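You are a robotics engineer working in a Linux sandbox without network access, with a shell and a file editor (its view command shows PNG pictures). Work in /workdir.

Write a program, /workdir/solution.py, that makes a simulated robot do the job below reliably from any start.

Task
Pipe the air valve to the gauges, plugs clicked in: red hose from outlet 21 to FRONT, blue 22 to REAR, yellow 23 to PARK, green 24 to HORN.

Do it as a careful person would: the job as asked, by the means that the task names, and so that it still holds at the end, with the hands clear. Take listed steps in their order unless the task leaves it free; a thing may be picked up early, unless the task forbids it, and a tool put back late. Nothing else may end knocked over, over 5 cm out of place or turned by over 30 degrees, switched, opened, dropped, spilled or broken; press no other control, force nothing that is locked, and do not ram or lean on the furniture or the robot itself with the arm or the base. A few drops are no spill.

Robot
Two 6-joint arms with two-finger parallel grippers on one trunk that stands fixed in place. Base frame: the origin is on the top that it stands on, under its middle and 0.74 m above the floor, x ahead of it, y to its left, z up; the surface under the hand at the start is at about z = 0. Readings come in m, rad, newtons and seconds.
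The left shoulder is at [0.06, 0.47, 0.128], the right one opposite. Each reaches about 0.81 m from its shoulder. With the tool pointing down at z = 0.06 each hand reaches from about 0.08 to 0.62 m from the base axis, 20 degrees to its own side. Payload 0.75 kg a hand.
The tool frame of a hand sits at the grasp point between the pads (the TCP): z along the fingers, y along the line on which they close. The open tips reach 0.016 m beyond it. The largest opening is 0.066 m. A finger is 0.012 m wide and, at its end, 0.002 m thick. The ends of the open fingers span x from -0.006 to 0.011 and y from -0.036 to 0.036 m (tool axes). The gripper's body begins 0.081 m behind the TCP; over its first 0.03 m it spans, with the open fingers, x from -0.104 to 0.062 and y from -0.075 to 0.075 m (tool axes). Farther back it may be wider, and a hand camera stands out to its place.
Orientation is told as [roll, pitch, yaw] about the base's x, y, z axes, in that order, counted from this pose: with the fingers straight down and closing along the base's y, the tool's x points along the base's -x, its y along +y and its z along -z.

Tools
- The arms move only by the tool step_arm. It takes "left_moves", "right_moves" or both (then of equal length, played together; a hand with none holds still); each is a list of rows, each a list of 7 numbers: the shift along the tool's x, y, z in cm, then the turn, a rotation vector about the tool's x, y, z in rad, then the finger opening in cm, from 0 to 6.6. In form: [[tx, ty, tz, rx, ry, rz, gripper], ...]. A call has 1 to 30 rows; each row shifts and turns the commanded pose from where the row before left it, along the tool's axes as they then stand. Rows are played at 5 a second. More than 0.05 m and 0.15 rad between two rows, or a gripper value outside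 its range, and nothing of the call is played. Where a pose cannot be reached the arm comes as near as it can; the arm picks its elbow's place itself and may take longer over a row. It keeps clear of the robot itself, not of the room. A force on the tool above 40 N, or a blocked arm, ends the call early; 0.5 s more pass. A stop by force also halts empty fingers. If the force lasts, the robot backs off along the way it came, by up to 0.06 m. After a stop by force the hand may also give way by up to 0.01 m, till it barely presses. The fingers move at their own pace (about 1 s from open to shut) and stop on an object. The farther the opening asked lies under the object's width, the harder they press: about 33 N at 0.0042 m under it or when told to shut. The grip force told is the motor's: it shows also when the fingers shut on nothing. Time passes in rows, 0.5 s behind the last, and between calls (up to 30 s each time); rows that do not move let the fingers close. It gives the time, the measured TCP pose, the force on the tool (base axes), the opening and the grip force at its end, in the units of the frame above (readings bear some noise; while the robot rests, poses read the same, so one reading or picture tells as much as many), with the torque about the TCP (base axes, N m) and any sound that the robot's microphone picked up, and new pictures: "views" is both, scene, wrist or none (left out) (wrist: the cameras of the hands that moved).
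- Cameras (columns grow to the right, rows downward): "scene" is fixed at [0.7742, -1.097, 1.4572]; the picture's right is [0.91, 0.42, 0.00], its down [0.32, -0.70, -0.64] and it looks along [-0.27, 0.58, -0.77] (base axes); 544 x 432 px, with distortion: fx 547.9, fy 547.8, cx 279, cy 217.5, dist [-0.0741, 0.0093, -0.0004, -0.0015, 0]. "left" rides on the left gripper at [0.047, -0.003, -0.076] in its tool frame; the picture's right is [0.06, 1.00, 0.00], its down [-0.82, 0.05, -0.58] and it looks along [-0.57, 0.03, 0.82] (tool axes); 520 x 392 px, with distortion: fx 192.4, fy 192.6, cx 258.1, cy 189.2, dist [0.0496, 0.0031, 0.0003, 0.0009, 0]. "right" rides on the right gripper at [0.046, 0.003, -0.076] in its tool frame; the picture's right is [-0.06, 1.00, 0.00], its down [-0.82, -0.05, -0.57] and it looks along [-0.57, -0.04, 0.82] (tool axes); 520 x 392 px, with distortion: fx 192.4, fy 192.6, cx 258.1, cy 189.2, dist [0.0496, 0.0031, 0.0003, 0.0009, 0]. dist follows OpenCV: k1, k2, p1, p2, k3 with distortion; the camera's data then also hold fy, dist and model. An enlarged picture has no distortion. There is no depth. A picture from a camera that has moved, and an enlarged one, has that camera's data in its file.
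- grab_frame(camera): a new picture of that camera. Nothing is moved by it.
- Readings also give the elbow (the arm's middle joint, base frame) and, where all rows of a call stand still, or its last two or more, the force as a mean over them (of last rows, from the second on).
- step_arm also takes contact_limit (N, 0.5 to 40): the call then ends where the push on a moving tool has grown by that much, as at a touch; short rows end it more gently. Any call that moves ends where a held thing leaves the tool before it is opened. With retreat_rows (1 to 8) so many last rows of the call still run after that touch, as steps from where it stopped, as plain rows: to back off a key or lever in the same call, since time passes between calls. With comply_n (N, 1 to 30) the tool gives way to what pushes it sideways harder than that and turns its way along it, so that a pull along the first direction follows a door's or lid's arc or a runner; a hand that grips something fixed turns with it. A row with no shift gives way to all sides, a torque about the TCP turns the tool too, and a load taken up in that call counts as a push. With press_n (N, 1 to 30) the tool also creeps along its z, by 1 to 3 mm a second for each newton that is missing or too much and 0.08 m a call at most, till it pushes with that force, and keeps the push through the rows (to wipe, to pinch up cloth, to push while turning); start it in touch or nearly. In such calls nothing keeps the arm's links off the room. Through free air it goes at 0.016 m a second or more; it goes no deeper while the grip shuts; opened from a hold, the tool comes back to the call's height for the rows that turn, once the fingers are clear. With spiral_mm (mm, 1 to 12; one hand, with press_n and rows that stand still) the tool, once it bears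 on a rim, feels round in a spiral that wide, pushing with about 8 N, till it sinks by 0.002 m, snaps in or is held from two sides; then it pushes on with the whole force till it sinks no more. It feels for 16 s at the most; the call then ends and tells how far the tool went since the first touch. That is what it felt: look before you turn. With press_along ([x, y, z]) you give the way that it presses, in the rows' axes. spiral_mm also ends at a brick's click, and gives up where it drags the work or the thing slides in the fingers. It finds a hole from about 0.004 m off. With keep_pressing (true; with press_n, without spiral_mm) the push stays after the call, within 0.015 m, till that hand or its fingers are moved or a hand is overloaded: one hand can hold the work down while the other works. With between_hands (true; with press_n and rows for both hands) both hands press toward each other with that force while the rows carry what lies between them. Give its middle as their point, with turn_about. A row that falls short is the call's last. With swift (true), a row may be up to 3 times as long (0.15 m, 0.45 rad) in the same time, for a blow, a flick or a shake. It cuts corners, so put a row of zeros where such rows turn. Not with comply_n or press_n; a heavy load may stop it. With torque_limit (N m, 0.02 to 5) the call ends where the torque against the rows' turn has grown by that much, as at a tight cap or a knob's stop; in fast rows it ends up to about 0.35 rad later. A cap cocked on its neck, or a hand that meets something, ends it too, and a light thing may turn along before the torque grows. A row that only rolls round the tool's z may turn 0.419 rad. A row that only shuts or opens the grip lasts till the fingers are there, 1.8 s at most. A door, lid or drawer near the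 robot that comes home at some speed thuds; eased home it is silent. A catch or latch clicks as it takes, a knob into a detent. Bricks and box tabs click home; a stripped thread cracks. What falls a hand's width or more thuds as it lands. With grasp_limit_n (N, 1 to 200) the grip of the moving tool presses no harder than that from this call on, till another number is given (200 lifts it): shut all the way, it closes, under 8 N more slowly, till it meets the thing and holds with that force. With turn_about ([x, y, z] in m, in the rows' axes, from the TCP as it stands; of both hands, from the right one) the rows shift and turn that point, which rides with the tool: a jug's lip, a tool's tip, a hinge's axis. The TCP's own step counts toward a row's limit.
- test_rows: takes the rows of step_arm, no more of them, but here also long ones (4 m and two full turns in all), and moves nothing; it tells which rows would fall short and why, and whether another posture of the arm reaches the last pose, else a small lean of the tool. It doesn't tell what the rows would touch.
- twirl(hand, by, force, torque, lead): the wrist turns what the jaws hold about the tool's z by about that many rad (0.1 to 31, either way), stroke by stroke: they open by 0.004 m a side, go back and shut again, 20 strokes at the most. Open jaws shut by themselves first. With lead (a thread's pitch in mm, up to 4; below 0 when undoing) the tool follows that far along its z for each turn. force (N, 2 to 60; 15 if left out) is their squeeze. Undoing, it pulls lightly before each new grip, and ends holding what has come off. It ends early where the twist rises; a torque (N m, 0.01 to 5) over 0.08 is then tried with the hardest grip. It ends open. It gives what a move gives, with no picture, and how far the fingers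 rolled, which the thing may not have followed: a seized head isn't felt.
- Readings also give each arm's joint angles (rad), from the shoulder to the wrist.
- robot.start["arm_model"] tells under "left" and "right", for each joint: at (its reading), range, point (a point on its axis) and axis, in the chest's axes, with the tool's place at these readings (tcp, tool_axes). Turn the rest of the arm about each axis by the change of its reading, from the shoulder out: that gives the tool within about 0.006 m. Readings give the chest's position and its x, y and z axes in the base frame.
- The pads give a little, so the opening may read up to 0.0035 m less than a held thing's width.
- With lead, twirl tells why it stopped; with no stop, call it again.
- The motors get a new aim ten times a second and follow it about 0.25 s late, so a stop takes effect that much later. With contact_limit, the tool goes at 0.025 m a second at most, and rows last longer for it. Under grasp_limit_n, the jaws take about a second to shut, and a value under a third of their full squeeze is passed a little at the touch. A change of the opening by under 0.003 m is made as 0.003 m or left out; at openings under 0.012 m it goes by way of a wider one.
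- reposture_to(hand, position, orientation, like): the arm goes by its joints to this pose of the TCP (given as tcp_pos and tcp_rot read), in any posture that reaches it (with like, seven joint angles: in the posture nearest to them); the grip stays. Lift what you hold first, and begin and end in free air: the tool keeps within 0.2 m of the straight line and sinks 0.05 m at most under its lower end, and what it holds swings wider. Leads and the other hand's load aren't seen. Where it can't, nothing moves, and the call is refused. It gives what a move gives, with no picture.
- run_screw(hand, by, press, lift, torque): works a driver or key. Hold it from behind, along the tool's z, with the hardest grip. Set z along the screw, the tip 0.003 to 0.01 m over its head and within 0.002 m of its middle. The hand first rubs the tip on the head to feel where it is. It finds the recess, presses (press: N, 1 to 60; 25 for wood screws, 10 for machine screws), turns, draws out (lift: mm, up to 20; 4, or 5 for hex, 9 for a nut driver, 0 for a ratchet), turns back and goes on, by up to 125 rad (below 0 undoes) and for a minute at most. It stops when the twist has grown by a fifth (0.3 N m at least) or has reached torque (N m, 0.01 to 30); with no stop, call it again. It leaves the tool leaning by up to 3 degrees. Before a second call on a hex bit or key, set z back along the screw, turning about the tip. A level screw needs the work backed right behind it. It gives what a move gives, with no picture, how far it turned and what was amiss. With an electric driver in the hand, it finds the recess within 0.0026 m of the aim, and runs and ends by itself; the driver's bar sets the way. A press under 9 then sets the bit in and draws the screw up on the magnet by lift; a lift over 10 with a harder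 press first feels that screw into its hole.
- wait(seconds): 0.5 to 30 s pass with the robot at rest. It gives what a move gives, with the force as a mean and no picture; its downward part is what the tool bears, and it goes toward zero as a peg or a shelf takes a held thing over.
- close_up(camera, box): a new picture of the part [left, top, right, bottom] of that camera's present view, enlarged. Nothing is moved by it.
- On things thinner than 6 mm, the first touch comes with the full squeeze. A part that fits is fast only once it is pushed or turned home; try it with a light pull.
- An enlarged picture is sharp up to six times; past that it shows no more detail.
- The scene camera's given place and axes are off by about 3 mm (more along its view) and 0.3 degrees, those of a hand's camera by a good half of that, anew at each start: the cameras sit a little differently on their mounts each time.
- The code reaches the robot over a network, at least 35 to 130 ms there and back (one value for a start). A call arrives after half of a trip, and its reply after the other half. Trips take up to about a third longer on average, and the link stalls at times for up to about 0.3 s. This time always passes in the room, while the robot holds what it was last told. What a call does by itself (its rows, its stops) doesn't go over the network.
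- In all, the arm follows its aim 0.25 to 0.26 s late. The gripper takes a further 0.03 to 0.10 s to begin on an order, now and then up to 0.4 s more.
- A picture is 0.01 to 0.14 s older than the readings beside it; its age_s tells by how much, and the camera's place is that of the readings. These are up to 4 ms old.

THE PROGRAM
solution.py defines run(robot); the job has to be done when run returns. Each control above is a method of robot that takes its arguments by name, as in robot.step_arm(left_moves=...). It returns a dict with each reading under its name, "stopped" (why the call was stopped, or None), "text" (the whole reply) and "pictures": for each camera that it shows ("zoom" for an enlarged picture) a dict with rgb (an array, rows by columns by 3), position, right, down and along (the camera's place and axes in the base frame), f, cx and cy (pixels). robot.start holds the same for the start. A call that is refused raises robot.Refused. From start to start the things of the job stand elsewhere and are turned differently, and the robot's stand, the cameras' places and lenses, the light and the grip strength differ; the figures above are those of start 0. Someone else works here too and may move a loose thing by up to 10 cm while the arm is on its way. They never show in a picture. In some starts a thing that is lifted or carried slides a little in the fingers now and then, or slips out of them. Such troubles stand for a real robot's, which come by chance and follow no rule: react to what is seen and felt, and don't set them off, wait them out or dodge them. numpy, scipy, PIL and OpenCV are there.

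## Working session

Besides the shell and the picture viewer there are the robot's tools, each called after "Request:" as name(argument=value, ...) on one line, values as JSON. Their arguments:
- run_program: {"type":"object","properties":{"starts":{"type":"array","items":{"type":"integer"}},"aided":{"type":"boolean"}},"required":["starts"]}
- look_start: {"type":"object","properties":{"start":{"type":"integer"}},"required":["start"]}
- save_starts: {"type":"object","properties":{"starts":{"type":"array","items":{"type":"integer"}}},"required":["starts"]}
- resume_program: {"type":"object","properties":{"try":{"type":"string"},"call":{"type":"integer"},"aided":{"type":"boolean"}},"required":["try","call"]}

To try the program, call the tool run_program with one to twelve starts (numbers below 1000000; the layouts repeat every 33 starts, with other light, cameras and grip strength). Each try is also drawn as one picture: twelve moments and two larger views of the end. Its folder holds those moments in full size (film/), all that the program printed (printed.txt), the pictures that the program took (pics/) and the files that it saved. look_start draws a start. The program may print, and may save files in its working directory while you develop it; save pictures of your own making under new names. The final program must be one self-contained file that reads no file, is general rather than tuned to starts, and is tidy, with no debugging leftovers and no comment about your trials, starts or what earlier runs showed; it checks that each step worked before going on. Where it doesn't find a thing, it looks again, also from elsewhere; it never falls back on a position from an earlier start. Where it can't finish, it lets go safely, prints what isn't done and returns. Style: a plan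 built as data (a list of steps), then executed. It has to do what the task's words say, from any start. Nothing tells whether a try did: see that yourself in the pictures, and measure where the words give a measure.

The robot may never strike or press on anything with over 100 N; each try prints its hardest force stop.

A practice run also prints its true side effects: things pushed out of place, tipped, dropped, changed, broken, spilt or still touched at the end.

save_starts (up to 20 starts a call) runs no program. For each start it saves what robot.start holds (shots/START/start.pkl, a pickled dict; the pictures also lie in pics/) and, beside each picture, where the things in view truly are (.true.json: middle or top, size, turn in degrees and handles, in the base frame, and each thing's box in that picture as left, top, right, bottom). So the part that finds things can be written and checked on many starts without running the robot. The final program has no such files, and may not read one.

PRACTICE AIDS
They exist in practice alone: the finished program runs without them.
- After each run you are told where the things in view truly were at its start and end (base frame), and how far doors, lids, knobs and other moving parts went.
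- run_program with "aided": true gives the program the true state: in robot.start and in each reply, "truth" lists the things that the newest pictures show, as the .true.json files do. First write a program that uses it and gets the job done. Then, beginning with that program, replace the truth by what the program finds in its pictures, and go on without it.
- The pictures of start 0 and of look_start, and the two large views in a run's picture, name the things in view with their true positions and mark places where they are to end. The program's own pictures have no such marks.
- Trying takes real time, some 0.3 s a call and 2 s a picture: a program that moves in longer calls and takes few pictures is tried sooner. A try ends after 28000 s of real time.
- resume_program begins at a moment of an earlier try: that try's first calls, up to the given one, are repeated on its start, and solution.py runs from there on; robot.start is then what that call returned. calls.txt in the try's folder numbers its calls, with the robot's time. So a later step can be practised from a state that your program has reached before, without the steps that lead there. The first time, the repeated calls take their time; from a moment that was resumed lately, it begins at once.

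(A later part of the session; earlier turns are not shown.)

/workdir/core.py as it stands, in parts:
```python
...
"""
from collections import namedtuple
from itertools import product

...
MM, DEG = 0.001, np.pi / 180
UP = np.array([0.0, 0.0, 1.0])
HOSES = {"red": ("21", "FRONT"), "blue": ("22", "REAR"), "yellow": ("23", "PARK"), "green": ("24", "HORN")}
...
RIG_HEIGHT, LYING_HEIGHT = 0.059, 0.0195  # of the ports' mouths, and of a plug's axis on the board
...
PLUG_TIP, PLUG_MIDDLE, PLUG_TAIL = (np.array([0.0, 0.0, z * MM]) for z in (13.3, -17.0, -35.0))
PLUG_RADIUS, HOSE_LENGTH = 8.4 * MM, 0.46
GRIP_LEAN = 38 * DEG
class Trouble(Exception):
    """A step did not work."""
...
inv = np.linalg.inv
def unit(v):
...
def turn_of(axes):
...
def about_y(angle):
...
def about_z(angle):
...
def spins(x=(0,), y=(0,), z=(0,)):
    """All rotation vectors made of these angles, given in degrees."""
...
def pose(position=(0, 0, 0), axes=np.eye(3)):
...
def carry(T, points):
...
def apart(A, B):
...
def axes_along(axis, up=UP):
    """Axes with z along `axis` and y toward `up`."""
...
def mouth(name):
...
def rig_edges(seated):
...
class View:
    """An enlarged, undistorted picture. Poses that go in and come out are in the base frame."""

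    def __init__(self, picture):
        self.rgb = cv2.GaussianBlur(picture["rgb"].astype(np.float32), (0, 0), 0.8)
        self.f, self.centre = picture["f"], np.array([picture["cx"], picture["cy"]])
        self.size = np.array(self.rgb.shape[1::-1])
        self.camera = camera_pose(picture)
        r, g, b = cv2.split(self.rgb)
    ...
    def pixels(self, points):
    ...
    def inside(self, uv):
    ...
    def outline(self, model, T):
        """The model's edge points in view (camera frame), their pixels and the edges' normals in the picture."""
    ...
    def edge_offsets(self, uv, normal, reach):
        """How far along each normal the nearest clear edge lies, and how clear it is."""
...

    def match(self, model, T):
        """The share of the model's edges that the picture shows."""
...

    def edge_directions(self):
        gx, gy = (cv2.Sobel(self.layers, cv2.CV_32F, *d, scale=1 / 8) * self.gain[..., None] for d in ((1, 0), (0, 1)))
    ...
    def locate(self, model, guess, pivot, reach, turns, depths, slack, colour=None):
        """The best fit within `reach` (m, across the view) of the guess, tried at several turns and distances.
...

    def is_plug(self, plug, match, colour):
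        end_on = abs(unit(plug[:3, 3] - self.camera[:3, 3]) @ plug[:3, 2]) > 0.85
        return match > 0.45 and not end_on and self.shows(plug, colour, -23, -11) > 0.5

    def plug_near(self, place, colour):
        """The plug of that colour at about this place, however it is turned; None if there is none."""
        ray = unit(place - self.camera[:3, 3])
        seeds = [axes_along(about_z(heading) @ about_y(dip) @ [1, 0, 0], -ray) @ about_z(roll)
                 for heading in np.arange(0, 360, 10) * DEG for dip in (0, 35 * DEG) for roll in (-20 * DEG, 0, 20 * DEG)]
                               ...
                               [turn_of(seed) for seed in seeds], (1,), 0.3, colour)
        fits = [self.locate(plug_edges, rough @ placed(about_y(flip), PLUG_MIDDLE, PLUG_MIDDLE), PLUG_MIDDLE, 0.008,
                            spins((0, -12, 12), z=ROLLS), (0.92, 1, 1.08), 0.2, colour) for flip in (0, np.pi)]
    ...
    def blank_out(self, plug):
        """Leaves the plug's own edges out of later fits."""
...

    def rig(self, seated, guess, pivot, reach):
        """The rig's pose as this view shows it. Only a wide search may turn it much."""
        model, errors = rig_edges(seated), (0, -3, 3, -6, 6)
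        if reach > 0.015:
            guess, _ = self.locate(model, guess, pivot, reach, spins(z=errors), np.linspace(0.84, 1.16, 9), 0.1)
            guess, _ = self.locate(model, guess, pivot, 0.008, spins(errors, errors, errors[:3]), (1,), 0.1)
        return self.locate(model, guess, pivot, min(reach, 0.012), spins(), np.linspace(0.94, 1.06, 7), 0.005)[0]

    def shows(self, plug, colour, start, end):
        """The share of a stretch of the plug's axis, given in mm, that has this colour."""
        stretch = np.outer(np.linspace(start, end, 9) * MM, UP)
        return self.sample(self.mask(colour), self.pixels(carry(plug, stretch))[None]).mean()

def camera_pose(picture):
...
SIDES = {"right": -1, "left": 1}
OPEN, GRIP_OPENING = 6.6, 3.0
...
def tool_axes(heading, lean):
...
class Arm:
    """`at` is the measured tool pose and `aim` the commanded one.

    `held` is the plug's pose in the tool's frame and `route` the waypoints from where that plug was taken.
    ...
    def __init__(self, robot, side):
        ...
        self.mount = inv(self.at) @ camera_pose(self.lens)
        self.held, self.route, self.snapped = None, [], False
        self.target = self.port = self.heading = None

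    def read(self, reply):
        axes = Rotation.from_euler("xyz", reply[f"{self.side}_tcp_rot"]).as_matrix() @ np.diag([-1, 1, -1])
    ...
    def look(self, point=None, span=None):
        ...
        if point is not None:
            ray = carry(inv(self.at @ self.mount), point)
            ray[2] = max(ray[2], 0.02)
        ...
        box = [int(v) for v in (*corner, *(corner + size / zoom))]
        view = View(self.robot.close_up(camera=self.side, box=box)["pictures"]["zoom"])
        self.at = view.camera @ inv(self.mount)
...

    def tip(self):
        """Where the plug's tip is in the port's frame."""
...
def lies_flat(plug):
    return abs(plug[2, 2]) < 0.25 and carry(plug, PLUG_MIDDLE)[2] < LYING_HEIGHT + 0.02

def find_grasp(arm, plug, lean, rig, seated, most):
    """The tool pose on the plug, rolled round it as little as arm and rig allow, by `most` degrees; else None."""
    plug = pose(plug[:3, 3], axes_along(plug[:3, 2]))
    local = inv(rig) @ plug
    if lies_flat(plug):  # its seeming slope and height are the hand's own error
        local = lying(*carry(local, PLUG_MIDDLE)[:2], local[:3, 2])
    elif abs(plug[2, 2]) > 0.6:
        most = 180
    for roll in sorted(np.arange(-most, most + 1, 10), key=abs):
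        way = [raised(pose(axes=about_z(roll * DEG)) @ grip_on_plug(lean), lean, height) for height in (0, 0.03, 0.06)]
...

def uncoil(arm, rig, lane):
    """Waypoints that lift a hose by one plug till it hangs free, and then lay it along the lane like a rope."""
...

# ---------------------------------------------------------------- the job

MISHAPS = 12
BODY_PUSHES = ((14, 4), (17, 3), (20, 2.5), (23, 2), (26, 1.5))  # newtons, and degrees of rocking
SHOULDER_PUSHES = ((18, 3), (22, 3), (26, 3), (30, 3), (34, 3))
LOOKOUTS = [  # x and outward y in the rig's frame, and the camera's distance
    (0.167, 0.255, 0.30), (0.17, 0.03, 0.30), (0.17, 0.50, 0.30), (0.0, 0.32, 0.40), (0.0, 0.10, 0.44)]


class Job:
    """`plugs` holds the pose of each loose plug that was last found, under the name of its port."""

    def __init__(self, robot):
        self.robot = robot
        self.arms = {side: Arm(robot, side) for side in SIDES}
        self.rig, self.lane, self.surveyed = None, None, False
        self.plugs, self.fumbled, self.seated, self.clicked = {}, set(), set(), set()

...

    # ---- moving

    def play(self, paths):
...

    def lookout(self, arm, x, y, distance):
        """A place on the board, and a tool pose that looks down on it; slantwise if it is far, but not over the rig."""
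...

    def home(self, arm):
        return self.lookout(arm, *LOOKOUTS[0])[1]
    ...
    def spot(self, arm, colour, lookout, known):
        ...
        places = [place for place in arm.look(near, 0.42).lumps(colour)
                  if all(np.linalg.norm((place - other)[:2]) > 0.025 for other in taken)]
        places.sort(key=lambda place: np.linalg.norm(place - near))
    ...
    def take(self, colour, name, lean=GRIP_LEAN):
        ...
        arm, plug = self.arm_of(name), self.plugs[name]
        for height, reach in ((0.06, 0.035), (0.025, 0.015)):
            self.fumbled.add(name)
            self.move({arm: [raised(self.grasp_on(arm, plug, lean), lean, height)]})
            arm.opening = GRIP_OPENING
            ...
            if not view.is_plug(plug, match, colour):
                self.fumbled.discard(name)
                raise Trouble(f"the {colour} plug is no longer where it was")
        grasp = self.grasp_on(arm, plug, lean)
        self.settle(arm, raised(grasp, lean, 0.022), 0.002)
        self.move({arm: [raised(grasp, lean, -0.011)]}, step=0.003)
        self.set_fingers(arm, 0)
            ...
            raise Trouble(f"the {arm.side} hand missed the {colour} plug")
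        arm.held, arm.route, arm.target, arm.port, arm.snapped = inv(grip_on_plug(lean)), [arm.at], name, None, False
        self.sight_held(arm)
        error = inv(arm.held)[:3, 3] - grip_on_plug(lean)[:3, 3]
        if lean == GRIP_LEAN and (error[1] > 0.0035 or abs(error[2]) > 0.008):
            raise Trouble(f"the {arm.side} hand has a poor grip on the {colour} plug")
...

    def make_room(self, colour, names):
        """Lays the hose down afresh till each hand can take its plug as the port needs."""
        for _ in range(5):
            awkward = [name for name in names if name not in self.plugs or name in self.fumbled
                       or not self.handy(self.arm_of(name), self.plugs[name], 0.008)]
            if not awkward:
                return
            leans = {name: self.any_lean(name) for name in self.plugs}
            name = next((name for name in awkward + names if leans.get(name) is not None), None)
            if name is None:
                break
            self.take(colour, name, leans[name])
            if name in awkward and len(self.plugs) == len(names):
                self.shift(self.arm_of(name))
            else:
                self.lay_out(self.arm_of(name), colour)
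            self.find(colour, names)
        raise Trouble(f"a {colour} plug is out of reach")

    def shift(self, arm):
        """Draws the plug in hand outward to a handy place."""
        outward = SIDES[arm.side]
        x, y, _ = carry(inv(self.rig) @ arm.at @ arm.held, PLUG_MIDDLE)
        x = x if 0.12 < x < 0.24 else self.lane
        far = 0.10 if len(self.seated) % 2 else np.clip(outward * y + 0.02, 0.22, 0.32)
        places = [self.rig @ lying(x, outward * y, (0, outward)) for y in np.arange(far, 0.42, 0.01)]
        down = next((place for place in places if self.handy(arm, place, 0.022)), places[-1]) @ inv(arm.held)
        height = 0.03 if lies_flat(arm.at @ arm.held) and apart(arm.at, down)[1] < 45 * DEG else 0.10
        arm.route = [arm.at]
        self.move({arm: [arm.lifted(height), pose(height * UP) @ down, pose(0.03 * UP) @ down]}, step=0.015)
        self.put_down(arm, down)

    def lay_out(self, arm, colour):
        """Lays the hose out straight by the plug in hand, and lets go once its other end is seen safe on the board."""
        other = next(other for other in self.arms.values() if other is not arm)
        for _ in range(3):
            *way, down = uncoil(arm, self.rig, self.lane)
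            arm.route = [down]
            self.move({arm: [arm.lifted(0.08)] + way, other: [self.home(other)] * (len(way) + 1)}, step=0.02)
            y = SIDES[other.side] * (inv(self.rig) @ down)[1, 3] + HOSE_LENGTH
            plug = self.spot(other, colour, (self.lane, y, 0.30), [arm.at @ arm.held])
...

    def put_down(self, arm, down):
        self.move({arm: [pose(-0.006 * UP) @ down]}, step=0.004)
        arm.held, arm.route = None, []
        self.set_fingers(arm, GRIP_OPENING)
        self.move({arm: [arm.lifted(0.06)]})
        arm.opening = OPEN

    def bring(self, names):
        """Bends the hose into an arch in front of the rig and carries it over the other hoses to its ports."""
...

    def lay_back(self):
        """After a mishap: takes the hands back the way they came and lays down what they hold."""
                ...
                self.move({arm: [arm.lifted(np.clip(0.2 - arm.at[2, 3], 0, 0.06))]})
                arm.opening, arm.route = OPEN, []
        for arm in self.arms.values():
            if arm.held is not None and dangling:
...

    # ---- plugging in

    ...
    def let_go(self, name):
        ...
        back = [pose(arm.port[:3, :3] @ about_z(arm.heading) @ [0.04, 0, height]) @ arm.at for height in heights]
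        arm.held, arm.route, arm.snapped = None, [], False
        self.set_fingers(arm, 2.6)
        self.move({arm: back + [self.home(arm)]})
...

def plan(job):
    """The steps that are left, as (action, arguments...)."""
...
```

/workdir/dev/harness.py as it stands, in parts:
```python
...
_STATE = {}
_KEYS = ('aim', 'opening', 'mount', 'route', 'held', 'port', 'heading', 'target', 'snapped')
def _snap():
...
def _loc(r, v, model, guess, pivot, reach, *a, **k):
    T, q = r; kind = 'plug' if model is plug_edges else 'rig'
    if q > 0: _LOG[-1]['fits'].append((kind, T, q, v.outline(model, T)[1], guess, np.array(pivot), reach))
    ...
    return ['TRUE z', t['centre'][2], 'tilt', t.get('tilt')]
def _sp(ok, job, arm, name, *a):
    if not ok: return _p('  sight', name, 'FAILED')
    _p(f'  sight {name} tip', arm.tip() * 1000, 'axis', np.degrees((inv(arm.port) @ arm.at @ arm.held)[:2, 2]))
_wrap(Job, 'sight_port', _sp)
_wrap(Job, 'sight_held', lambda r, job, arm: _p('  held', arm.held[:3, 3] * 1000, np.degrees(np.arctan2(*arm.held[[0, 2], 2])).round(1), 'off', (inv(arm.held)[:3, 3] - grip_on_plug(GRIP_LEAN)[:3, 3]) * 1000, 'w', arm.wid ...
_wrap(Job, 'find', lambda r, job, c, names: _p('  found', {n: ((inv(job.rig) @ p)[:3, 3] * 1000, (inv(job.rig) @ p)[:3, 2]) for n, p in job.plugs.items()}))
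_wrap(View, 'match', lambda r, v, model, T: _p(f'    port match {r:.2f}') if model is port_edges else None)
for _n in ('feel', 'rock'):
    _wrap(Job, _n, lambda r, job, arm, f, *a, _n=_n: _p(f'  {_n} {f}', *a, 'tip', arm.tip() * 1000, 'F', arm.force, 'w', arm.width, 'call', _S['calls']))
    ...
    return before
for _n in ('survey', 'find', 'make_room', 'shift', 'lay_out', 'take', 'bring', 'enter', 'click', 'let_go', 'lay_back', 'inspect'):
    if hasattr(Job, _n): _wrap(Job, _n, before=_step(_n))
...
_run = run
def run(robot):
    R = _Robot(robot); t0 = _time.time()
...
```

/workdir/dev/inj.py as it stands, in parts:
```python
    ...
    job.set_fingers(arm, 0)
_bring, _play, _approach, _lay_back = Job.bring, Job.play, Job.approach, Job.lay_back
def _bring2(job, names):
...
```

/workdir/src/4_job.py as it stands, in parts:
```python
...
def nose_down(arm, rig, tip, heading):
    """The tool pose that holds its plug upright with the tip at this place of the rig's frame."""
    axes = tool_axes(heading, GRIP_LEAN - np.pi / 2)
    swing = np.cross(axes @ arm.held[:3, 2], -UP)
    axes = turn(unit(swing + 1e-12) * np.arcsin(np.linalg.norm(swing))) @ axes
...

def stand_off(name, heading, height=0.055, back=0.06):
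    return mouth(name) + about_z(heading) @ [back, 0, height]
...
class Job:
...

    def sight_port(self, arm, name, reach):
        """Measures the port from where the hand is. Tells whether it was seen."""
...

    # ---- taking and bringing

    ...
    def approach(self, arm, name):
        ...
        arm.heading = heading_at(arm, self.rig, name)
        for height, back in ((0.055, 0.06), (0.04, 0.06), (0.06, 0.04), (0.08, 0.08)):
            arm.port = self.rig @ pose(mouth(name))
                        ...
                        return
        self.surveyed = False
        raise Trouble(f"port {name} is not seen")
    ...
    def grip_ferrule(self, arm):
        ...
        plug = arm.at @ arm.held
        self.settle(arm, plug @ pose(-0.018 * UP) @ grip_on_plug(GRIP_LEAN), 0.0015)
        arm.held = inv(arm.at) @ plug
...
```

```bash
cd /workdir/dev && cp -r ../src /tmp/src_036 && cat > /tmp/e.py <<'EOF'
from ed import *
sub(V,'''    def __init__(self, picture):
''','''    def __init__(self, picture, camera):
''')
sub(V,"self.camera = camera_pose(picture)","self.camera = camera")
between(V,"    def match(self, model, T):","    def edge_directions",'''    def match(self, model, T, in_view=False):
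        """The share of the model's edges that the picture shows: of all, or of those in view."""
        _, uv, normal, total = self.outline(model, T)
        if len(uv) < 20:
            return 0.0
        offset, strength = self.edge_offsets(uv, normal, 2)
        return float(np.sum(strength * np.exp(-(offset / 1.2) ** 2)) / (len(uv) if in_view else total))

''')
between(V,"    def rig(self, seated","    def shows",'''    def rig(self, seated, guess, pivot, reach):
        """The rig's pose as this view shows it."""
        model, errors = rig_edges(seated), (0, -3, 3, -6, 6)
        guess, _ = self.locate(model, guess, pivot, reach, spins(z=errors), np.linspace(0.84, 1.16, 9), 0.1)
        guess, _ = self.locate(model, guess, pivot, 0.008, spins(errors, errors, errors[:3]), (1,), 0.1)
        return self.locate(model, guess, pivot, 0.012, spins(), np.linspace(0.94, 1.06, 7), 0.005)[0]

    def port(self, guess, reach):
        """The pose of one open port, turned as guessed, and its match."""
        return self.locate(port_edges, guess, np.zeros(3), reach, spins(), 1 + reach * np.linspace(-9, 9, 9), 0.005)

''')
sub(A,'''    """`at` is the measured tool pose and `aim` the commanded one.
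''','''    """`at` is the measured tool pose and `aim` the commanded one; `skew` is how the hand is truly turned against `at`.
''')
between(A,"        self.held, self.route, self.snapped = None, [], False","    def read(",'''        self.route, self.target, self.heading = [], None, None
        self.forget_plug()

    def forget_plug(self):
        self.held, self.port, self.snapped, self.skew = None, None, False, np.eye(4)

''')
sub(A,"ray = carry(inv(self.at @ self.mount), point)","ray = carry(inv(self.at @ self.skew @ self.mount), point)")
between(A,"        view = View(self.robot","    def tip(",'''        picture = self.robot.close_up(camera=self.side, box=box)["pictures"]["zoom"]
        self.at = camera_pose(picture) @ inv(self.mount)
        return View(picture, self.at @ self.skew @ self.mount)

    def true_up(self, axes):
        """Takes the port to have these axes; what the camera made of them is the hand's own error."""
        error = pose(axes=self.at[:3, :3].T @ axes @ self.port[:3, :3].T @ self.at[:3, :3])
        self.skew, self.held, self.port = error @ self.skew, error @ self.held, self.at @ error @ inv(self.at) @ self.port

''')
sub(J,"axes = tool_axes(heading, GRIP_LEAN - np.pi / 2)\n","axes = tool_axes(heading, GRIP_LEAN - np.pi / 2) @ arm.skew[:3, :3].T\n")
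between(J,"    def sight_port(self","    # ---- taking",'''    def sight_rig(self, arm, name):
        """Picks out the port among the others. Tells whether the rig was seen."""
        view = arm.look(arm.port[:3, 3], 0.26)
        view.blank_out(arm.at @ arm.held)
        rig = view.rig(self.seated, arm.port @ pose(-mouth(name)), mouth(name), 0.035)
        port, match = view.port(rig @ pose(mouth(name)), 0.004)
        if max(match, view.match(rig_edges(self.seated), rig, in_view=True)) < 0.48:
            return False
        arm.port = port if match > 0.6 else rig @ pose(mouth(name))
        arm.true_up(self.rig[:3, :3])
        return True

    def sight_port(self, arm, reach):
        """Measures the port from close by. Tells whether it was seen."""
        view = arm.look(arm.port[:3, 3], 0.11 + 3 * reach)
        view.blank_out(arm.at @ arm.held)
        port, match = view.port(arm.port, reach)
        if match > 0.45:
            arm.port = port
        return match > 0.45

''')
between(J,"        for height, back in ((0.055, 0.06)","        self.surveyed = False",'''        for height, back in ((0.05, 0.06), (0.035, 0.065), (0.06, 0.08), (0.045, 0.045)):
            arm.port = self.rig @ pose(mouth(name))
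            self.move({arm: [self.over_port(arm, height, back)]}, step=0.015)
            if self.sight_rig(arm, name):
                self.move({arm: [self.over_port(arm, 0.018)]}, step=0.015)
                if self.sight_port(arm, 0.018):
                    self.settle(arm, self.over_port(arm, 0.007), 0.002)
                    self.sight_held(arm)
                    if self.sight_port(arm, 0.006):
                        return
''')
sub(J,"def stand_off(name, heading, height=0.055, back=0.06)","def stand_off(name, heading, height=0.05, back=0.06)")
sub(J,"@ grip_on_plug(GRIP_LEAN), 0.0015)","@ grip_on_plug(GRIP_LEAN) @ inv(arm.skew), 0.0015)")
EOF
python /tmp/e.py && grep -n "held = None\|held, arm.route\|arm.port\b.*None\|snapped" ../src/4_job.py
```

```text
Traceback (most recent call last):
  File "/tmp/e.py", line 1, in <module>
    from ed import *
ModuleNotFoundError: No module named 'ed'
```

```bash
cd /workdir/dev && export PYTHONPATH=/workdir/dev && python /tmp/e.py && cat > /tmp/e2.py <<'EOF'
from ed import *
sub(A,'''        self.route, self.target, self.heading = [], None, None
        self.forget_plug()

    def forget_plug(self):
        self.held, self.port, self.snapped, self.skew = None, None, False, np.eye(4)
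''','''        self.target = self.heading = None
        self.forget_plug()

    def forget_plug(self):
        self.held, self.route, self.port, self.snapped, self.skew = None, [], None, False, np.eye(4)
''')
sub(J,"arm.held, arm.route, arm.target, arm.port, arm.snapped = inv(grip_on_plug(lean)), [arm.at], name, None, False","arm.held, arm.route, arm.target = inv(grip_on_plug(lean)), [arm.at], name")
sub(J,"        arm.held, arm.route = None, []\n","        arm.forget_plug()\n")
sub(J,"                arm.opening, arm.route = OPEN, []\n","                arm.opening = OPEN\n                arm.forget_plug()\n")
sub(J,"        arm.held, arm.route, arm.snapped = None, [], False\n","        arm.forget_plug()\n")
sub('/workdir/dev/harness.py',"""def _sp(ok, job, arm, name, *a):
    if not ok: return _p('  sight', name, 'FAILED')
    _p(f'  sight {name} tip', arm.tip() * 1000, 'axis', np.degrees((inv(arm.port) @ arm.at @ arm.held)[:2, 2]))
_wrap(Job, 'sight_port', _sp)
""","""def _sp(ok, job, arm, name):
    if not ok: return _p('  sight', name, 'FAILED')
    _p(f'  sight {name} tip', arm.tip() * 1000, 'axis', np.degrees((inv(arm.port) @ arm.at @ arm.held)[:2, 2]), 'skew', np.degrees(turn_of(arm.skew[:3, :3])))
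_wrap(Job, 'sight_port', _sp)
_wrap(Job, 'sight_rig', _sp)
""")
sub('/workdir/dev/harness.py',"'target', 'snapped')","'target', 'snapped', 'skew')")
sub('/workdir/dev/harness.py',"kind = 'plug' if model is plug_edges else 'rig'","kind = 'plug' if model is plug_edges else 'port' if model is port_edges else 'rig'")
sub('/workdir/dev/harness.py',"""_wrap(View, 'match', lambda r, v, model, T: _p(f'    port match {r:.2f}') if model is port_edges else None)
""","""_wrap(View, 'match', lambda r, v, model, T, **k: _p(f'    in view {r:.2f}') if k else None)
""")
EOF
python /tmp/e2.py; grep -n "View(" *.py | cut -c1-80 | head -30
```

```text
c1.py:10:        v=View(l['pic']);T=l['fits'][-1][1]
c10.py:6:        v=View(dict(a['pic'],rgb=cv2.imdecode(a['pic']['rgb'],1)));v.bl
c10.py:22:        v=View(dict(a['pic'],rgb=cv2.imdecode(a['pic']['rgb'],1)));v.b
c11.py:16:        v=View(dict(a['pic'],rgb=cv2.imdecode(a['pic']['rgb'],1)));v.b
c3.py:11:                v=View(l['pic']);v.blank_out(l['fits'][0][1]);yield run
c5.py:16:            v=View(l['pic']);g=l['fits'][0][4];o=[]
c6.py:5:    l=load(run)[i];v=View(l['pic']);T=l['fits'][0][1];c=v.pixels(carry(T
c7.py:18:            if l['tag'].split()[0] in('seat','take') and l['fits'] and 
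c8.py:19:        v=View(l['pic']);v.blank_out(v.camera@held)
c9.py:11:        v=View(dict(b['pic'],rgb=cv2.imdecode(b['pic']['rgb'],1)));v.bl
e1.py:6:    r=robot.close_up(camera=cam,box=[int(b) for b in box]);pic=r['pictur
e3.py:6:    r=robot.close_up(camera=cam,box=[int(b) for b in box]);pic=r['pictur
e4.py:6:    r=robot.close_up(camera=cam,box=[int(b) for b in box]);pic=r['pictur
e5.py:6:    r=robot.close_up(camera=cam,box=[int(b) for b in box]);pic=r['pictur
e6.py:6:    r=robot.close_up(camera=cam,box=[int(b) for b in box]);pic=r['pictur
e7.py:6:    r=robot.close_up(camera=cam,box=[int(b) for b in box]);pic=r['pictur
e8.py:6:    r=robot.close_up(camera=cam,box=[int(b) for b in box]);pic=r['pictur
h1.py:23:            t=time.time();v=View(undist(st['pictures'][side]));M=v.mani
s3.py:14:        v=View(l['pic']);T=f[1]
s5.py:8:        v=View(L[i]['pic']);o=[]
t1.py:8:    l=L[i]; v=View(l['pic'])
t2.py:10:        f=l['fits'][0]; m=f[5]; v=View(l['pic']); T,q=v.rig(l['cam'],se
t3.py:12:    v=View(L[k]['pic']);T=inv(v.camera)@W if k<=6 else Tc
t4.py:9:        v=View(L[k]['pic']);T=inv(v.camera)@W
```

```bash
cd /workdir && grep -h "TRUTH" runs/03[234]_start5/trace.txt | sed -E "s/array//g; s/[()]//g; s/ +/ /g" | cut -c1-200 | head -40; cat dev/x8.py | head -30; grep -h -B3 "slipped" runs/0{28,31,36}_*/trace.txt | grep "stopped\|!!" | cut -c1-170 | head -30
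```

```text
0 TRUTH slipped ['hose', [105.7, -37.7, 186. ], 'plug', [ 109.6, -131.7, 253. ], 'plug', [133.5, 32.2, -28. ]]
645 TRUTH free away ['hose', [185.7, -36.3, 180. ], 'plug', [ 109.6, -131.7, 253. ], 'plug', [284.3, -22.2, -36. ]]
646 TRUTH 0.12 0.16 0.28 -30 ['hose', [167. , -47.8, 172. ], 'plug', [ 120.5, -161.3, 266. ], 'plug', [273.3, -21.6, -40. ]]
648 TRUTH 0.14 0.22 0.3 0 ['hose', [165.2, -84.9, 162. ], 'plug', [ 139.6, -228.8, 285. ], 'plug', [270.4, -24.7, -42. ]]
649 TRUTH 0.147 0.24 0.22 20 ['hose', [140.2, -85.7, 86. ], 'plug', [ 150.2, -250.5, 205. ], 'plug', [273.2, -19.6, -49. ]]
651 TRUTH 0.147 0.22 0.15 30 ['hose', [130.3, -59. , 43. ], 'plug', [ 147.7, -231.5, 142. ], 'plug', [270.5, -30.7, -49. ]]
653 TRUTH 0.147 0.24 0.05 38 ['hose', [ 263.5, -157.9, -74. ], 'plug', [ 147.3, -252.5, 43. ], 'plug', [ 316.1, -209.3, -281. ]]
654 TRUTH 0.147 0.29 -0.015 38 ['hose', [ 268.6, -161.8, -97. ], 'plug', [ 145.7, -297.6, -22. ], 'plug', [ 327.8, -167. , -293. ]]
0 TRUTH slipped ['hose', [105.8, 22.3, 344. ], 'plug', [ 87.5, -131.3, 252. ], 'plug', [104.3, 137.3, 200. ]]
0 TRUTH slipped ['hose', [105.8, 22.3, 345. ], 'plug', [ 88.5, -131.3, 253. ], 'plug', [104.3, 136.3, 200. ]]
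646 TRUTH free away ['hose', [154.9, -10.2, 185. ], 'plug', [ 88.5, -131.3, 254. ], 'plug', [134.2, 76.2, -28. ]]
650 TRUTH 0.09 0.3 -25 ['hose', [171.5, 32.3, 197. ], 'plug', [147.4, -92.5, 294. ], 'plug', [137. , 82.3, -28. ]]
654 TRUTH 0.17 0.34 -25 ['hose', [133.7, -37.9, 216. ], 'plug', [ 148.7, -167.5, 324. ], 'plug', [114.9, 21.6, -22. ]]
def _run(R):
    job=_restore(R);arm=job.arms['right'];print(arm.at[:3,3]*1000,arm.force,inverse('right',arm.at).round(2).tolist(),np.degrees(np.arcsin(arm.at[2,1])))
    sc = R.start['pictures']['scene']
    for half in (45,90):
        c = carry(inv(camera_pose(sc)), carry(arm.at,[0,0,-0.07])); c = c[:2] / c[2] * sc['f'] + [sc['cx'], sc['cy']]
        R.close_up(camera='scene', box=[int(c[0]-half), int(c[1]-half*.8), int(c[0]+half), int(c[1]+half*.8)])
    left=job.arms['left']
    for p,h in (([0.40,0.0,0.06],100),):
        T=left.gazing(np.array(p),tool_axes(h*DEG,-50*DEG),0.27);job.move({left:[T]});left.look(np.array([0.35,-0.02,0.06]),0.3)
186   !! call 90 stopped in row 9 (left hand): the held thing left the tool; the commanded pose is now the measured one []
356 TROUBLE a move was stopped: stopped in row 5 (right hand): the arm was blocked; the commanded pose is now the measured one
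358   !! call 167 stopped in row 5 (right hand): the held thing left the tool; the commanded pose is now the measured one []
575   !! call 289 stopped in row 6 (left hand): the held thing left the tool; the commanded pose is now the measured one []
81   !! call 48 stopped in row 5 (left hand): the held thing left the tool; the commanded pose is now the measured one []
402   !! call 204 stopped in row 6 (left hand): the held thing left the tool; the commanded pose is now the measured one []
352   !! call 173 stopped in row 28 (right hand): the held thing left the tool; the commanded pose is now the measured one ['heard: thud']
415   !! call 207 stopped in row 6 (right hand): the held thing left the tool; the commanded pose is now the measured one []
642   !! call 315 stopped in row 29 (left hand): the held thing left the tool; the commanded pose is now the measured one ['heard: thud']
52   !! call 31 stopped in row 6 (left hand): the held thing left the tool; the commanded pose is now the measured one []
247   !! call 134 stopped in row 6 (right hand): the held thing left the tool; the commanded pose is now the measured one []
90   !! call 55  ['heard: thud']
660   !! call 405 stopped in row 2 (left hand): the held thing left the tool; the commanded pose is now the measured one []
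1091   !! call 652 stopped in row 13 (right hand): the held thing left the tool; the commanded pose is now the measured one []
591   !! call 327  ['heard: thud']
1180   !! call 725 stopped in row 4 (right hand): the held thing left the tool; the commanded pose is now the measured one []
1227   !! call 760 stopped in row 4 (right hand): the held thing left the tool; the commanded pose is now the measured one []
1270   !! call 791 stopped in row 3 (right hand): the held thing left the tool; the commanded pose is now the measured one []
1319   !! call 826 stopped in row 4 (right hand): the held thing left the tool; the commanded pose is now the measured one []
1563   !! call 956  ['heard: thud']
67   !! call 36  ['heard: thud']
661   !! call 377  ['heard: thud']
94   !! call 56  ['heard: thud']
93   !! call 56  ['heard: thud']
```

```bash
cd /workdir/dev && cat >> h1.py <<'EOF'
_V=View
View=lambda p,c=None:_V(p,camera_pose(p) if c is None else c)
EOF
cat > s10.py <<'EOF'
from h1 import *
class R:
    def __init__(s,st): s.start=st
D=[];Y={s:[] for s in SIDES}
for s in range(33):
    W,T=truth(s)
    for c in HOSES:
        P=[carry(inv(W),t['centre']) for t in T if t['name']==c+' hose plug']
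        if len(P)==2: D.append(np.linalg.norm(P[0]-P[1]))
    for side,o in SIDES.items():
        row=[]
        for x,z,lean in ((0.16,0.33,-38),(0.16,0.33,-30),(0.16,0.31,-38),(0.18,0.33,-38),(0.16,0.34,-38),(0.16,0.35,-45)):
            y=next((y for y in np.arange(0.05,0.6,0.01) if reaches(side,W@pose((x,y*o,z),tool_axes(o*np.pi/2,lean*DEG)))),9)
            row+=[y,o*carry(W,[x,y*o,z])[1]]
        Y[side].append(row)
print('plug centre distance',np.percentile(D,[0,25,50,75,100]).round(3).tolist())
for side in SIDES: print(side,'min',np.min(Y[side],0),'\n   med',np.median(Y[side],0),'\n   max',np.max(Y[side],0))
EOF
python s10.py; grep -h "TRUTH" ../runs/034_start5/trace.txt | tail -8 | sed -E "s/array//g; s/[()]//g; s/ +/ /g" | cut -c1-200
```

```text
plug centre distance [0.506, 0.507, 0.507, 0.507, 0.508]
right min [0.05 0.05 0.06 0.1  0.05 0.03 0.05 0.07 0.05 0.07 0.05 0.04] 
   med [0.11 0.11 0.17 0.16 0.07 0.09 0.14 0.13 0.13 0.13 0.1  0.1 ] 
   max [0.29 0.2  0.39 0.3  0.24 0.15 9.   8.89 0.33 0.24 0.29 0.2 ]
left min [0.05 0.05 0.05 0.1  0.05 0.03 0.05 0.07 0.05 0.07 0.05 0.04] 
   med [0.1  0.11 0.15 0.16 0.07 0.09 0.13 0.14 0.12 0.12 0.09 0.1 ] 
   max [0.2  0.2  0.26 0.23 0.16 0.2  0.25 0.21 0.22 0.2  0.19 0.2 ]
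0 TRUTH slipped ['hose', [105.8, 22.3, 345. ], 'plug', [ 88.5, -131.3, 253. ], 'plug', [104.3, 136.3, 200. ]]
646 TRUTH free away ['hose', [154.9, -10.2, 185. ], 'plug', [ 88.5, -131.3, 254. ], 'plug', [134.2, 76.2, -28. ]]
650 TRUTH 0.09 0.3 -25 ['hose', [171.5, 32.3, 197. ], 'plug', [147.4, -92.5, 294. ], 'plug', [137. , 82.3, -28. ]]
654 TRUTH 0.17 0.34 -25 ['hose', [133.7, -37.9, 216. ], 'plug', [ 148.7, -167.5, 324. ], 'plug', [114.9, 21.6, -22. ]]
```

```bash
cd /workdir/dev && cat > /tmp/e3.py <<'EOF'
from ed import *
between(V,"    def is_plug(self","    def plug_near",'''    def is_plug(self, plug, match, colour):
        """Whether the fit is of a whole plug, seen from its side, with a body of that colour and a steel nose."""
        end_on = abs(unit(plug[:3, 3] - self.camera[:3, 3]) @ plug[:3, 2]) > 0.85
        return (match > 0.45 and not end_on and self.inside(self.pixels(carry(plug, [PLUG_TIP / 2, PLUG_TAIL]))).all()
                and self.shows(plug, colour, -23, -11) > 0.5 and self.shows(plug, colour, 3, 12) < 0.5)

''')
between(V,"        seeds = [axes_along(about_z(heading)","        fits = [self.locate(plug_edges, rough",'''        seeds = [axes_along(ray) @ about_z(heading * DEG) @ about_y((90 + dip) * DEG) @ about_z((roll - 90) * DEG)
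                 for heading, dip, roll in product(range(0, 360, 10), (0, -30, 30), (-20, 0, 20))]
        rough, _ = self.locate(plug_edges, pose(place - PLUG_MIDDLE), PLUG_MIDDLE, 0.010,
                               [turn_of(seed) for seed in seeds], (1,), 0.3, colour)
''')
sub(H,"PLUG_RADIUS, HOSE_LENGTH = 8.4 * MM, 0.46","PLUG_RADIUS, HOSE_SPAN = 8.4 * MM, 0.475  # the span lies between the plugs' middles, with a little slack")
sub(J,'''    plug = pose(plug[:3, 3], axes_along(plug[:3, 2]))
    local = inv(rig) @ plug
    if lies_flat(plug):  # its seeming slope and height are the hand's own error
        local = lying(*carry(local, PLUG_MIDDLE)[:2], local[:3, 2])
    elif abs(plug[2, 2]) > 0.6:
        most = 180
''','''    upright = abs(plug[2, 2]) > 0.6
    plug = pose(plug[:3, 3], axes_along(plug[:3, 2], SIDES[arm.side] * rig[:3, 1] if upright else UP))
    local, most = inv(rig) @ plug, 180 if upright else most
    if lies_flat(plug):  # its seeming slope and height are the hand's own error
        local = lying(*carry(local, PLUG_MIDDLE)[:2], local[:3, 2])
''')
sub(J,"abs(plug[2, 2]) < 0.25 and","abs(plug[2, 2]) < 0.33 and")
between(J,"def uncoil(","# ---------------------------------------------------------------- the job",'''def hoisted(arm, rig, x, z):
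    """The innermost tool pose at this height from which a hose hangs down in front of the rig."""
    outward = SIDES[arm.side]
    poses = [rig @ pose((x, y * outward, z), tool_axes(outward * np.pi / 2, -GRIP_LEAN)) for y in np.arange(0.07, 0.36, 0.01)]
    return next((T for T in poses if reaches(arm.side, T)), poses[-1])


''')
between(J,"MISHAPS = 12","class Job:",'''BODY_PUSHES = ((14, 4), (17, 3), (20, 2.5), (23, 2), (26, 1.5))  # newtons, and degrees of rocking
SHOULDER_PUSHES = ((18, 3), (22, 3), (26, 3), (30, 3), (34, 3))
LOOKOUTS = [  # x and outward y in the rig's frame, and the camera's distance
    (0.167, 0.255, 0.30), (0.17, 0.03, 0.30), (0.17, 0.38, 0.30), (0.0, 0.32, 0.40), (0.0, 0.10, 0.44)]
HOISTS = [(0.165, 0.325), (0.18, 0.31), (0.17, 0.335)]  # x and z in the rig's frame
HANG = 0.19  # how far inward of the hand the loose end of a hoisted hose hangs
SIDEWAYS = 0.46  # the hands look no farther out than this
IN_FRONT = 11  # the last waypoint of a route that is in front of the rig


''')
sub(J,"self.plugs, self.fumbled, self.seated, self.clicked = {}, set(), set(), set()","self.plugs, self.fumbles, self.seated, self.clicked = {}, Counter(), set(), set()\n        self.hoists = cycle(HOISTS)")
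sub(H,"from collections import namedtuple\nfrom itertools import product","from collections import Counter, namedtuple\nfrom itertools import cycle, product")
sub(J,'''    # ---- moving
''','''    def holding(self):
        return [arm for arm in self.arms.values() if arm.held is not None]

    # ---- moving
''')
between(J,"    def lookout(self","    def home(",'''    def lookout(self, arm, x, y, distance, slant=12):
        """A place on the board, and a tool pose that looks down on it; slantwise if it is far, but not over the rig."""
        place = carry(self.rig, [x, y * SIDES[arm.side], LYING_HEIGHT - RIG_HEIGHT])
        place[1] = np.clip(place[1], -SIDEWAYS, SIDEWAYS)
        poses = [arm.gazing(place, self.rig[:3, :3] @ tool_axes(SIDES[arm.side] * np.pi / 2, -lean * DEG), distance)
                 for lean in range(slant, 45 if x > 0.1 else 21, 8)]
        return place, next((T for T in poses if reaches(arm.side, T)), poses[-1])

''')
sub(J,'''                  if all(np.linalg.norm((place - other)[:2]) > 0.025 for other in taken)]''','''                  if np.linalg.norm(place - near) < 0.3 and all(np.linalg.norm((place - other)[:2]) > 0.025 for other in taken)]''')
sub(J,'''        for height, reach in ((0.06, 0.035), (0.025, 0.015)):
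            self.fumbled.add(name)
''','''        self.fumbles[name] += 1
        for height, reach in ((0.06, 0.035), (0.025, 0.015)):
''')
sub(J,'''                self.fumbled.discard(name)
                raise Trouble(f"the {colour} plug is no''','''                raise Trouble(f"the {colour} plug is no''')
sub(J,"raised(grasp, lean, -0.011)]}","raised(grasp, lean, -0.011 if lies_flat(plug) else -0.004)]}")
sub(J,"if lean == GRIP_LEAN and (error[1]","if lean == GRIP_LEAN and lies_flat(plug) and (error[1]")
sub(J,"        self.fumbled.discard(name)\n\n    def can_grip","        self.fumbles[name] = 0\n\n    def can_grip")
between(J,"    def make_room(self","    def put_down(",'''    def make_room(self, colour, names):
        """Lays the hose down afresh till each hand can take its plug as the port needs."""
        for _ in range(5):
            handy = [name for name, plug in self.plugs.items()
                     if self.fumbles[name] < 2 and self.handy(self.arm_of(name), plug, 0.008)]
            if len(handy) == len(names):
                return
            movable = [name for name in self.plugs if name not in handy and self.any_lean(name) is not None]
            straight = len(self.plugs) == 2 and apart(*self.plugs.values())[0] > 0.9 * HOSE_SPAN
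            if handy and not (movable and straight and self.fumbles[movable[0]] < 3):
                self.take(colour, handy[0])
                self.catch(self.arm_of(handy[0]))
                self.lay_down()
            elif movable:
                name = min(movable, key=self.fumbles.__getitem__)
                self.take(colour, name, self.any_lean(name))
                self.shift(self.arm_of(name))
            else:
                break
            self.find(colour, names)
        raise Trouble(f"a {colour} plug is out of reach")

    def shift(self, arm):
        """Draws the plug in hand outward to a handy place."""
        outward = SIDES[arm.side]
        x, y, _ = carry(inv(self.rig) @ arm.at @ arm.held, PLUG_MIDDLE)
        x = x if 0.12 < x < 0.24 else self.lane
        far = 0.10 if len(self.seated) % 2 else np.clip(outward * y + 0.02, 0.22, 0.36)
        places = [self.rig @ lying(x, outward * y, (0, outward)) for y in np.arange(far, 0.40, 0.01)]
        down = next((place for place in places if self.handy(arm, place, 0.022)), places[-1]) @ inv(arm.held)
        height = 0.03 if lies_flat(arm.at @ arm.held) and apart(arm.at, down)[1] < 45 * DEG else 0.10
        self.move({arm: [arm.lifted(height), pose(height * UP) @ down, pose(0.03 * UP) @ down]}, step=0.015)
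        self.put_down(arm, down)

    def straight_places(self):
        """For each hand, where its plug lies when the hose is stretched along the lane within reach of both."""
        options = [{arm: self.rig @ lying(self.lane, middle + SIDES[side] * HOSE_SPAN / 2, (0, SIDES[side]))
                    for side, arm in self.arms.items()} for middle in sorted(np.arange(-0.12, 0.13, 0.01), key=abs)]
        return max(options, key=lambda places: sum(self.handy(arm, place, spare) for arm, place in places.items()
                                                   for spare in (0.008, 0.022)))

    def catch(self, arm):
        """Hoists the hose by the plug in hand till it hangs straight, and takes its loose end with the other hand."""
        colour, name = next((colour, name) for colour, names in HOSES.items() for name in names
                            if arm.target in names and name != arm.target)
        other, places = self.arm_of(name), self.straight_places()
        for _ in HOISTS:
            x, z = next(self.hoists)
            top = hoisted(arm, self.rig, x, z)
            way = [arm.lifted(np.clip(0.15 - arm.at[2, 3], 0, 0.08)), top]
            arm.route = bend(arm, self.rig, places[arm] @ inv(arm.held)) + [top]
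            self.move({arm: way, other: [self.home(other)] * 2}, step=0.02)
            y = HANG - SIDES[arm.side] * (inv(self.rig) @ top)[1, 3]
            plug = self.spot(other, colour, (x - 0.02, y, 0.27, 36), [arm.at @ arm.held])
            if plug is not None and self.can_grip(other, plug, GRIP_LEAN, 10, 0.005):
                self.plugs[name] = plug
                self.take(colour, name)
                other.route = bend(other, self.rig, places[other] @ inv(other.held)) + [other.lifted(0.05)]
                return

''')
between(J,"    def lay_back(self","    # ---- plugging in",'''    # ---- after a mishap

    def retreat(self):
        """Takes the hands back the way they came till they are in front of the rig, and opens the empty ones."""
        for arm in self.arms.values():
            if arm.snapped:
                self.let_go(arm.target)
            elif arm.held is not None and arm.port is not None:
                self.withdraw(arm)
        on_way = [arm for arm in self.arms.values() if len(arm.route) > 1]
        if on_way:
            passed = max(1, min(np.argmin([apart(arm.at, T)[0] for T in arm.route]) for arm in on_way))
            last = min(passed, IN_FRONT)
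            self.move({arm: [pose(max(0, arm.route[passed][2, 3] - arm.at[2, 3]) * UP) @ arm.aim]
                       + arm.route[passed:last - 1:-1] for arm in on_way}, step=0.025)
            for arm in on_way:
                arm.route, arm.port = arm.route[:last + 1], None
        for arm in self.arms.values():
            if arm.held is None:
                self.set_fingers(arm, max(arm.opening, GRIP_OPENING))
                self.move({arm: [arm.lifted(np.clip(0.2 - arm.at[2, 3], 0, 0.06))]})
                arm.opening = OPEN
                arm.forget_plug()
            elif arm not in on_way:
                self.put_down(arm, arm.route[0])

    def rescue(self):
        """Gets hold of an end that was lost high up."""
        arm, *others = self.holding() or [None]
        if arm is not None and not others and len(arm.route) > 4 and len(self.seated) % 2 == 0:
            self.catch(arm)

    def lay_down(self):
        """Unbends the hose and lays down what the hands hold."""
        for arm in self.holding():
            if len(self.seated) % 2 and len(arm.route) > IN_FRONT:  # the other end is in its port
                place = lying(self.lane, 0.12 * SIDES[arm.side], (0, SIDES[arm.side]))
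                arm.route[:IN_FRONT] = bend(arm, self.rig, self.rig @ place @ inv(arm.held))
        if self.holding():
            self.move({arm: arm.route[:0:-1] for arm in self.holding()}, step=0.025)
        for arm in self.holding():
            arm.route = arm.route[:1]
        for arm in self.holding():
            self.put_down(arm, arm.route[0])
        if self.rig is not None:
            self.go_home()

''')
s=open(J).read()
s=s[:s.index("def run(robot):")]+'''def execute(job, steps):
    """Tells whether all the steps worked."""
    try:
        for action, *arguments in steps:
            getattr(job, action)(*arguments)
    except (Trouble, job.robot.Refused):
        return False
    return True


def run(robot):
    job = Job(robot)
    done = execute(job, plan(job))
    for _ in range(MISHAPS):
        done = done or execute(job, RECOVERY) and execute(job, plan(job))
    for _ in range(3):
        done = done or execute(job, GIVING_UP)
    for colour, names in HOSES.items():
        for name in names:
            if name not in job.clicked:
                print(f"Not done: the {colour} hose is not clicked into {name}.")
'''
s=s.replace("def plan(job):",'''MISHAPS = 12
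RECOVERY = [("retreat",), ("rescue",), ("lay_down",)]
GIVING_UP = [("retreat",), ("lay_down",)]


def plan(job):''')
open(J,'w').write(s)
sub('/workdir/dev/harness.py',"'shift', 'lay_out', 'take', 'bring', 'enter', 'click', 'let_go', 'lay_back',","'shift', 'catch', 'take', 'bring', 'enter', 'click', 'let_go', 'retreat', 'lay_down',")
sub('/workdir/dev/inj.py',"Job.lay_back","Job.lay_down",0)
sub('/workdir/dev/st.sh',"lay_out","catch")
EOF
python /tmp/e3.py && cd .. && ./build.sh && cd dev && cat > c12.py <<'EOF'
# plug_near / is_plug on logged close looks: old accepted fits vs new
from h1 import *
from showlog import load
import glob,os
rng=np.random.default_rng(0);n=0;bad=[];nose=[];tt=0
for p in sorted(glob.glob('/workdir/runs/03[16]_*')):
    run=os.path.basename(p);L=load(run+'/')
    for i,l in enumerate(L):
        w=l['tag'].split()
        if not w or w[0] not in('find','take') or not l['fits']: continue
        colour=w[1];f=max(l['fits'],key=lambda f:f[2]);v=View(l['pic'])
        if f[2]>0.45 and v.shows(f[1],colour,-23,-11)>0.5:
            nose.append(v.shows(f[1],colour,3,12))
            if not v.is_plug(f[1],f[2],colour): bad.append((run[2:],i,w[0],round(f[2],2),round(nose[-1],2)))
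            elif w[0]=='find' and len(l['fits'])==3 and rng.random()<0.25:
                t=time.time();P=v.plug_near(carry(l['fits'][0][4],PLUG_MIDDLE),colour);tt+=time.time()-t;n+=1
                if P is None or np.linalg.norm(P[:3,3]-f[1][:3,3])>0.008 or P[:3,2]@f[1][:3,2]<0.98: print(run,i,colour,None if P is None else (P[:3,2],f[1][:3,2],(P[:3,3]-f[1][:3,3])*1000,round(v.match(plug_edges,P),2),round(f[2],2)))
print(len(nose),np.percentile(nose,[50,90,95,99]),bad,n,tt/n)
EOF
python c12.py
```

```text
Traceback (most recent call last):
  File "/tmp/e3.py", line 1, in <module>
    from ed import *
ModuleNotFoundError: No module named 'ed'
python3.13: can't open file '/workdir/dev/c12.py': [Errno 2] No such file or directory
```

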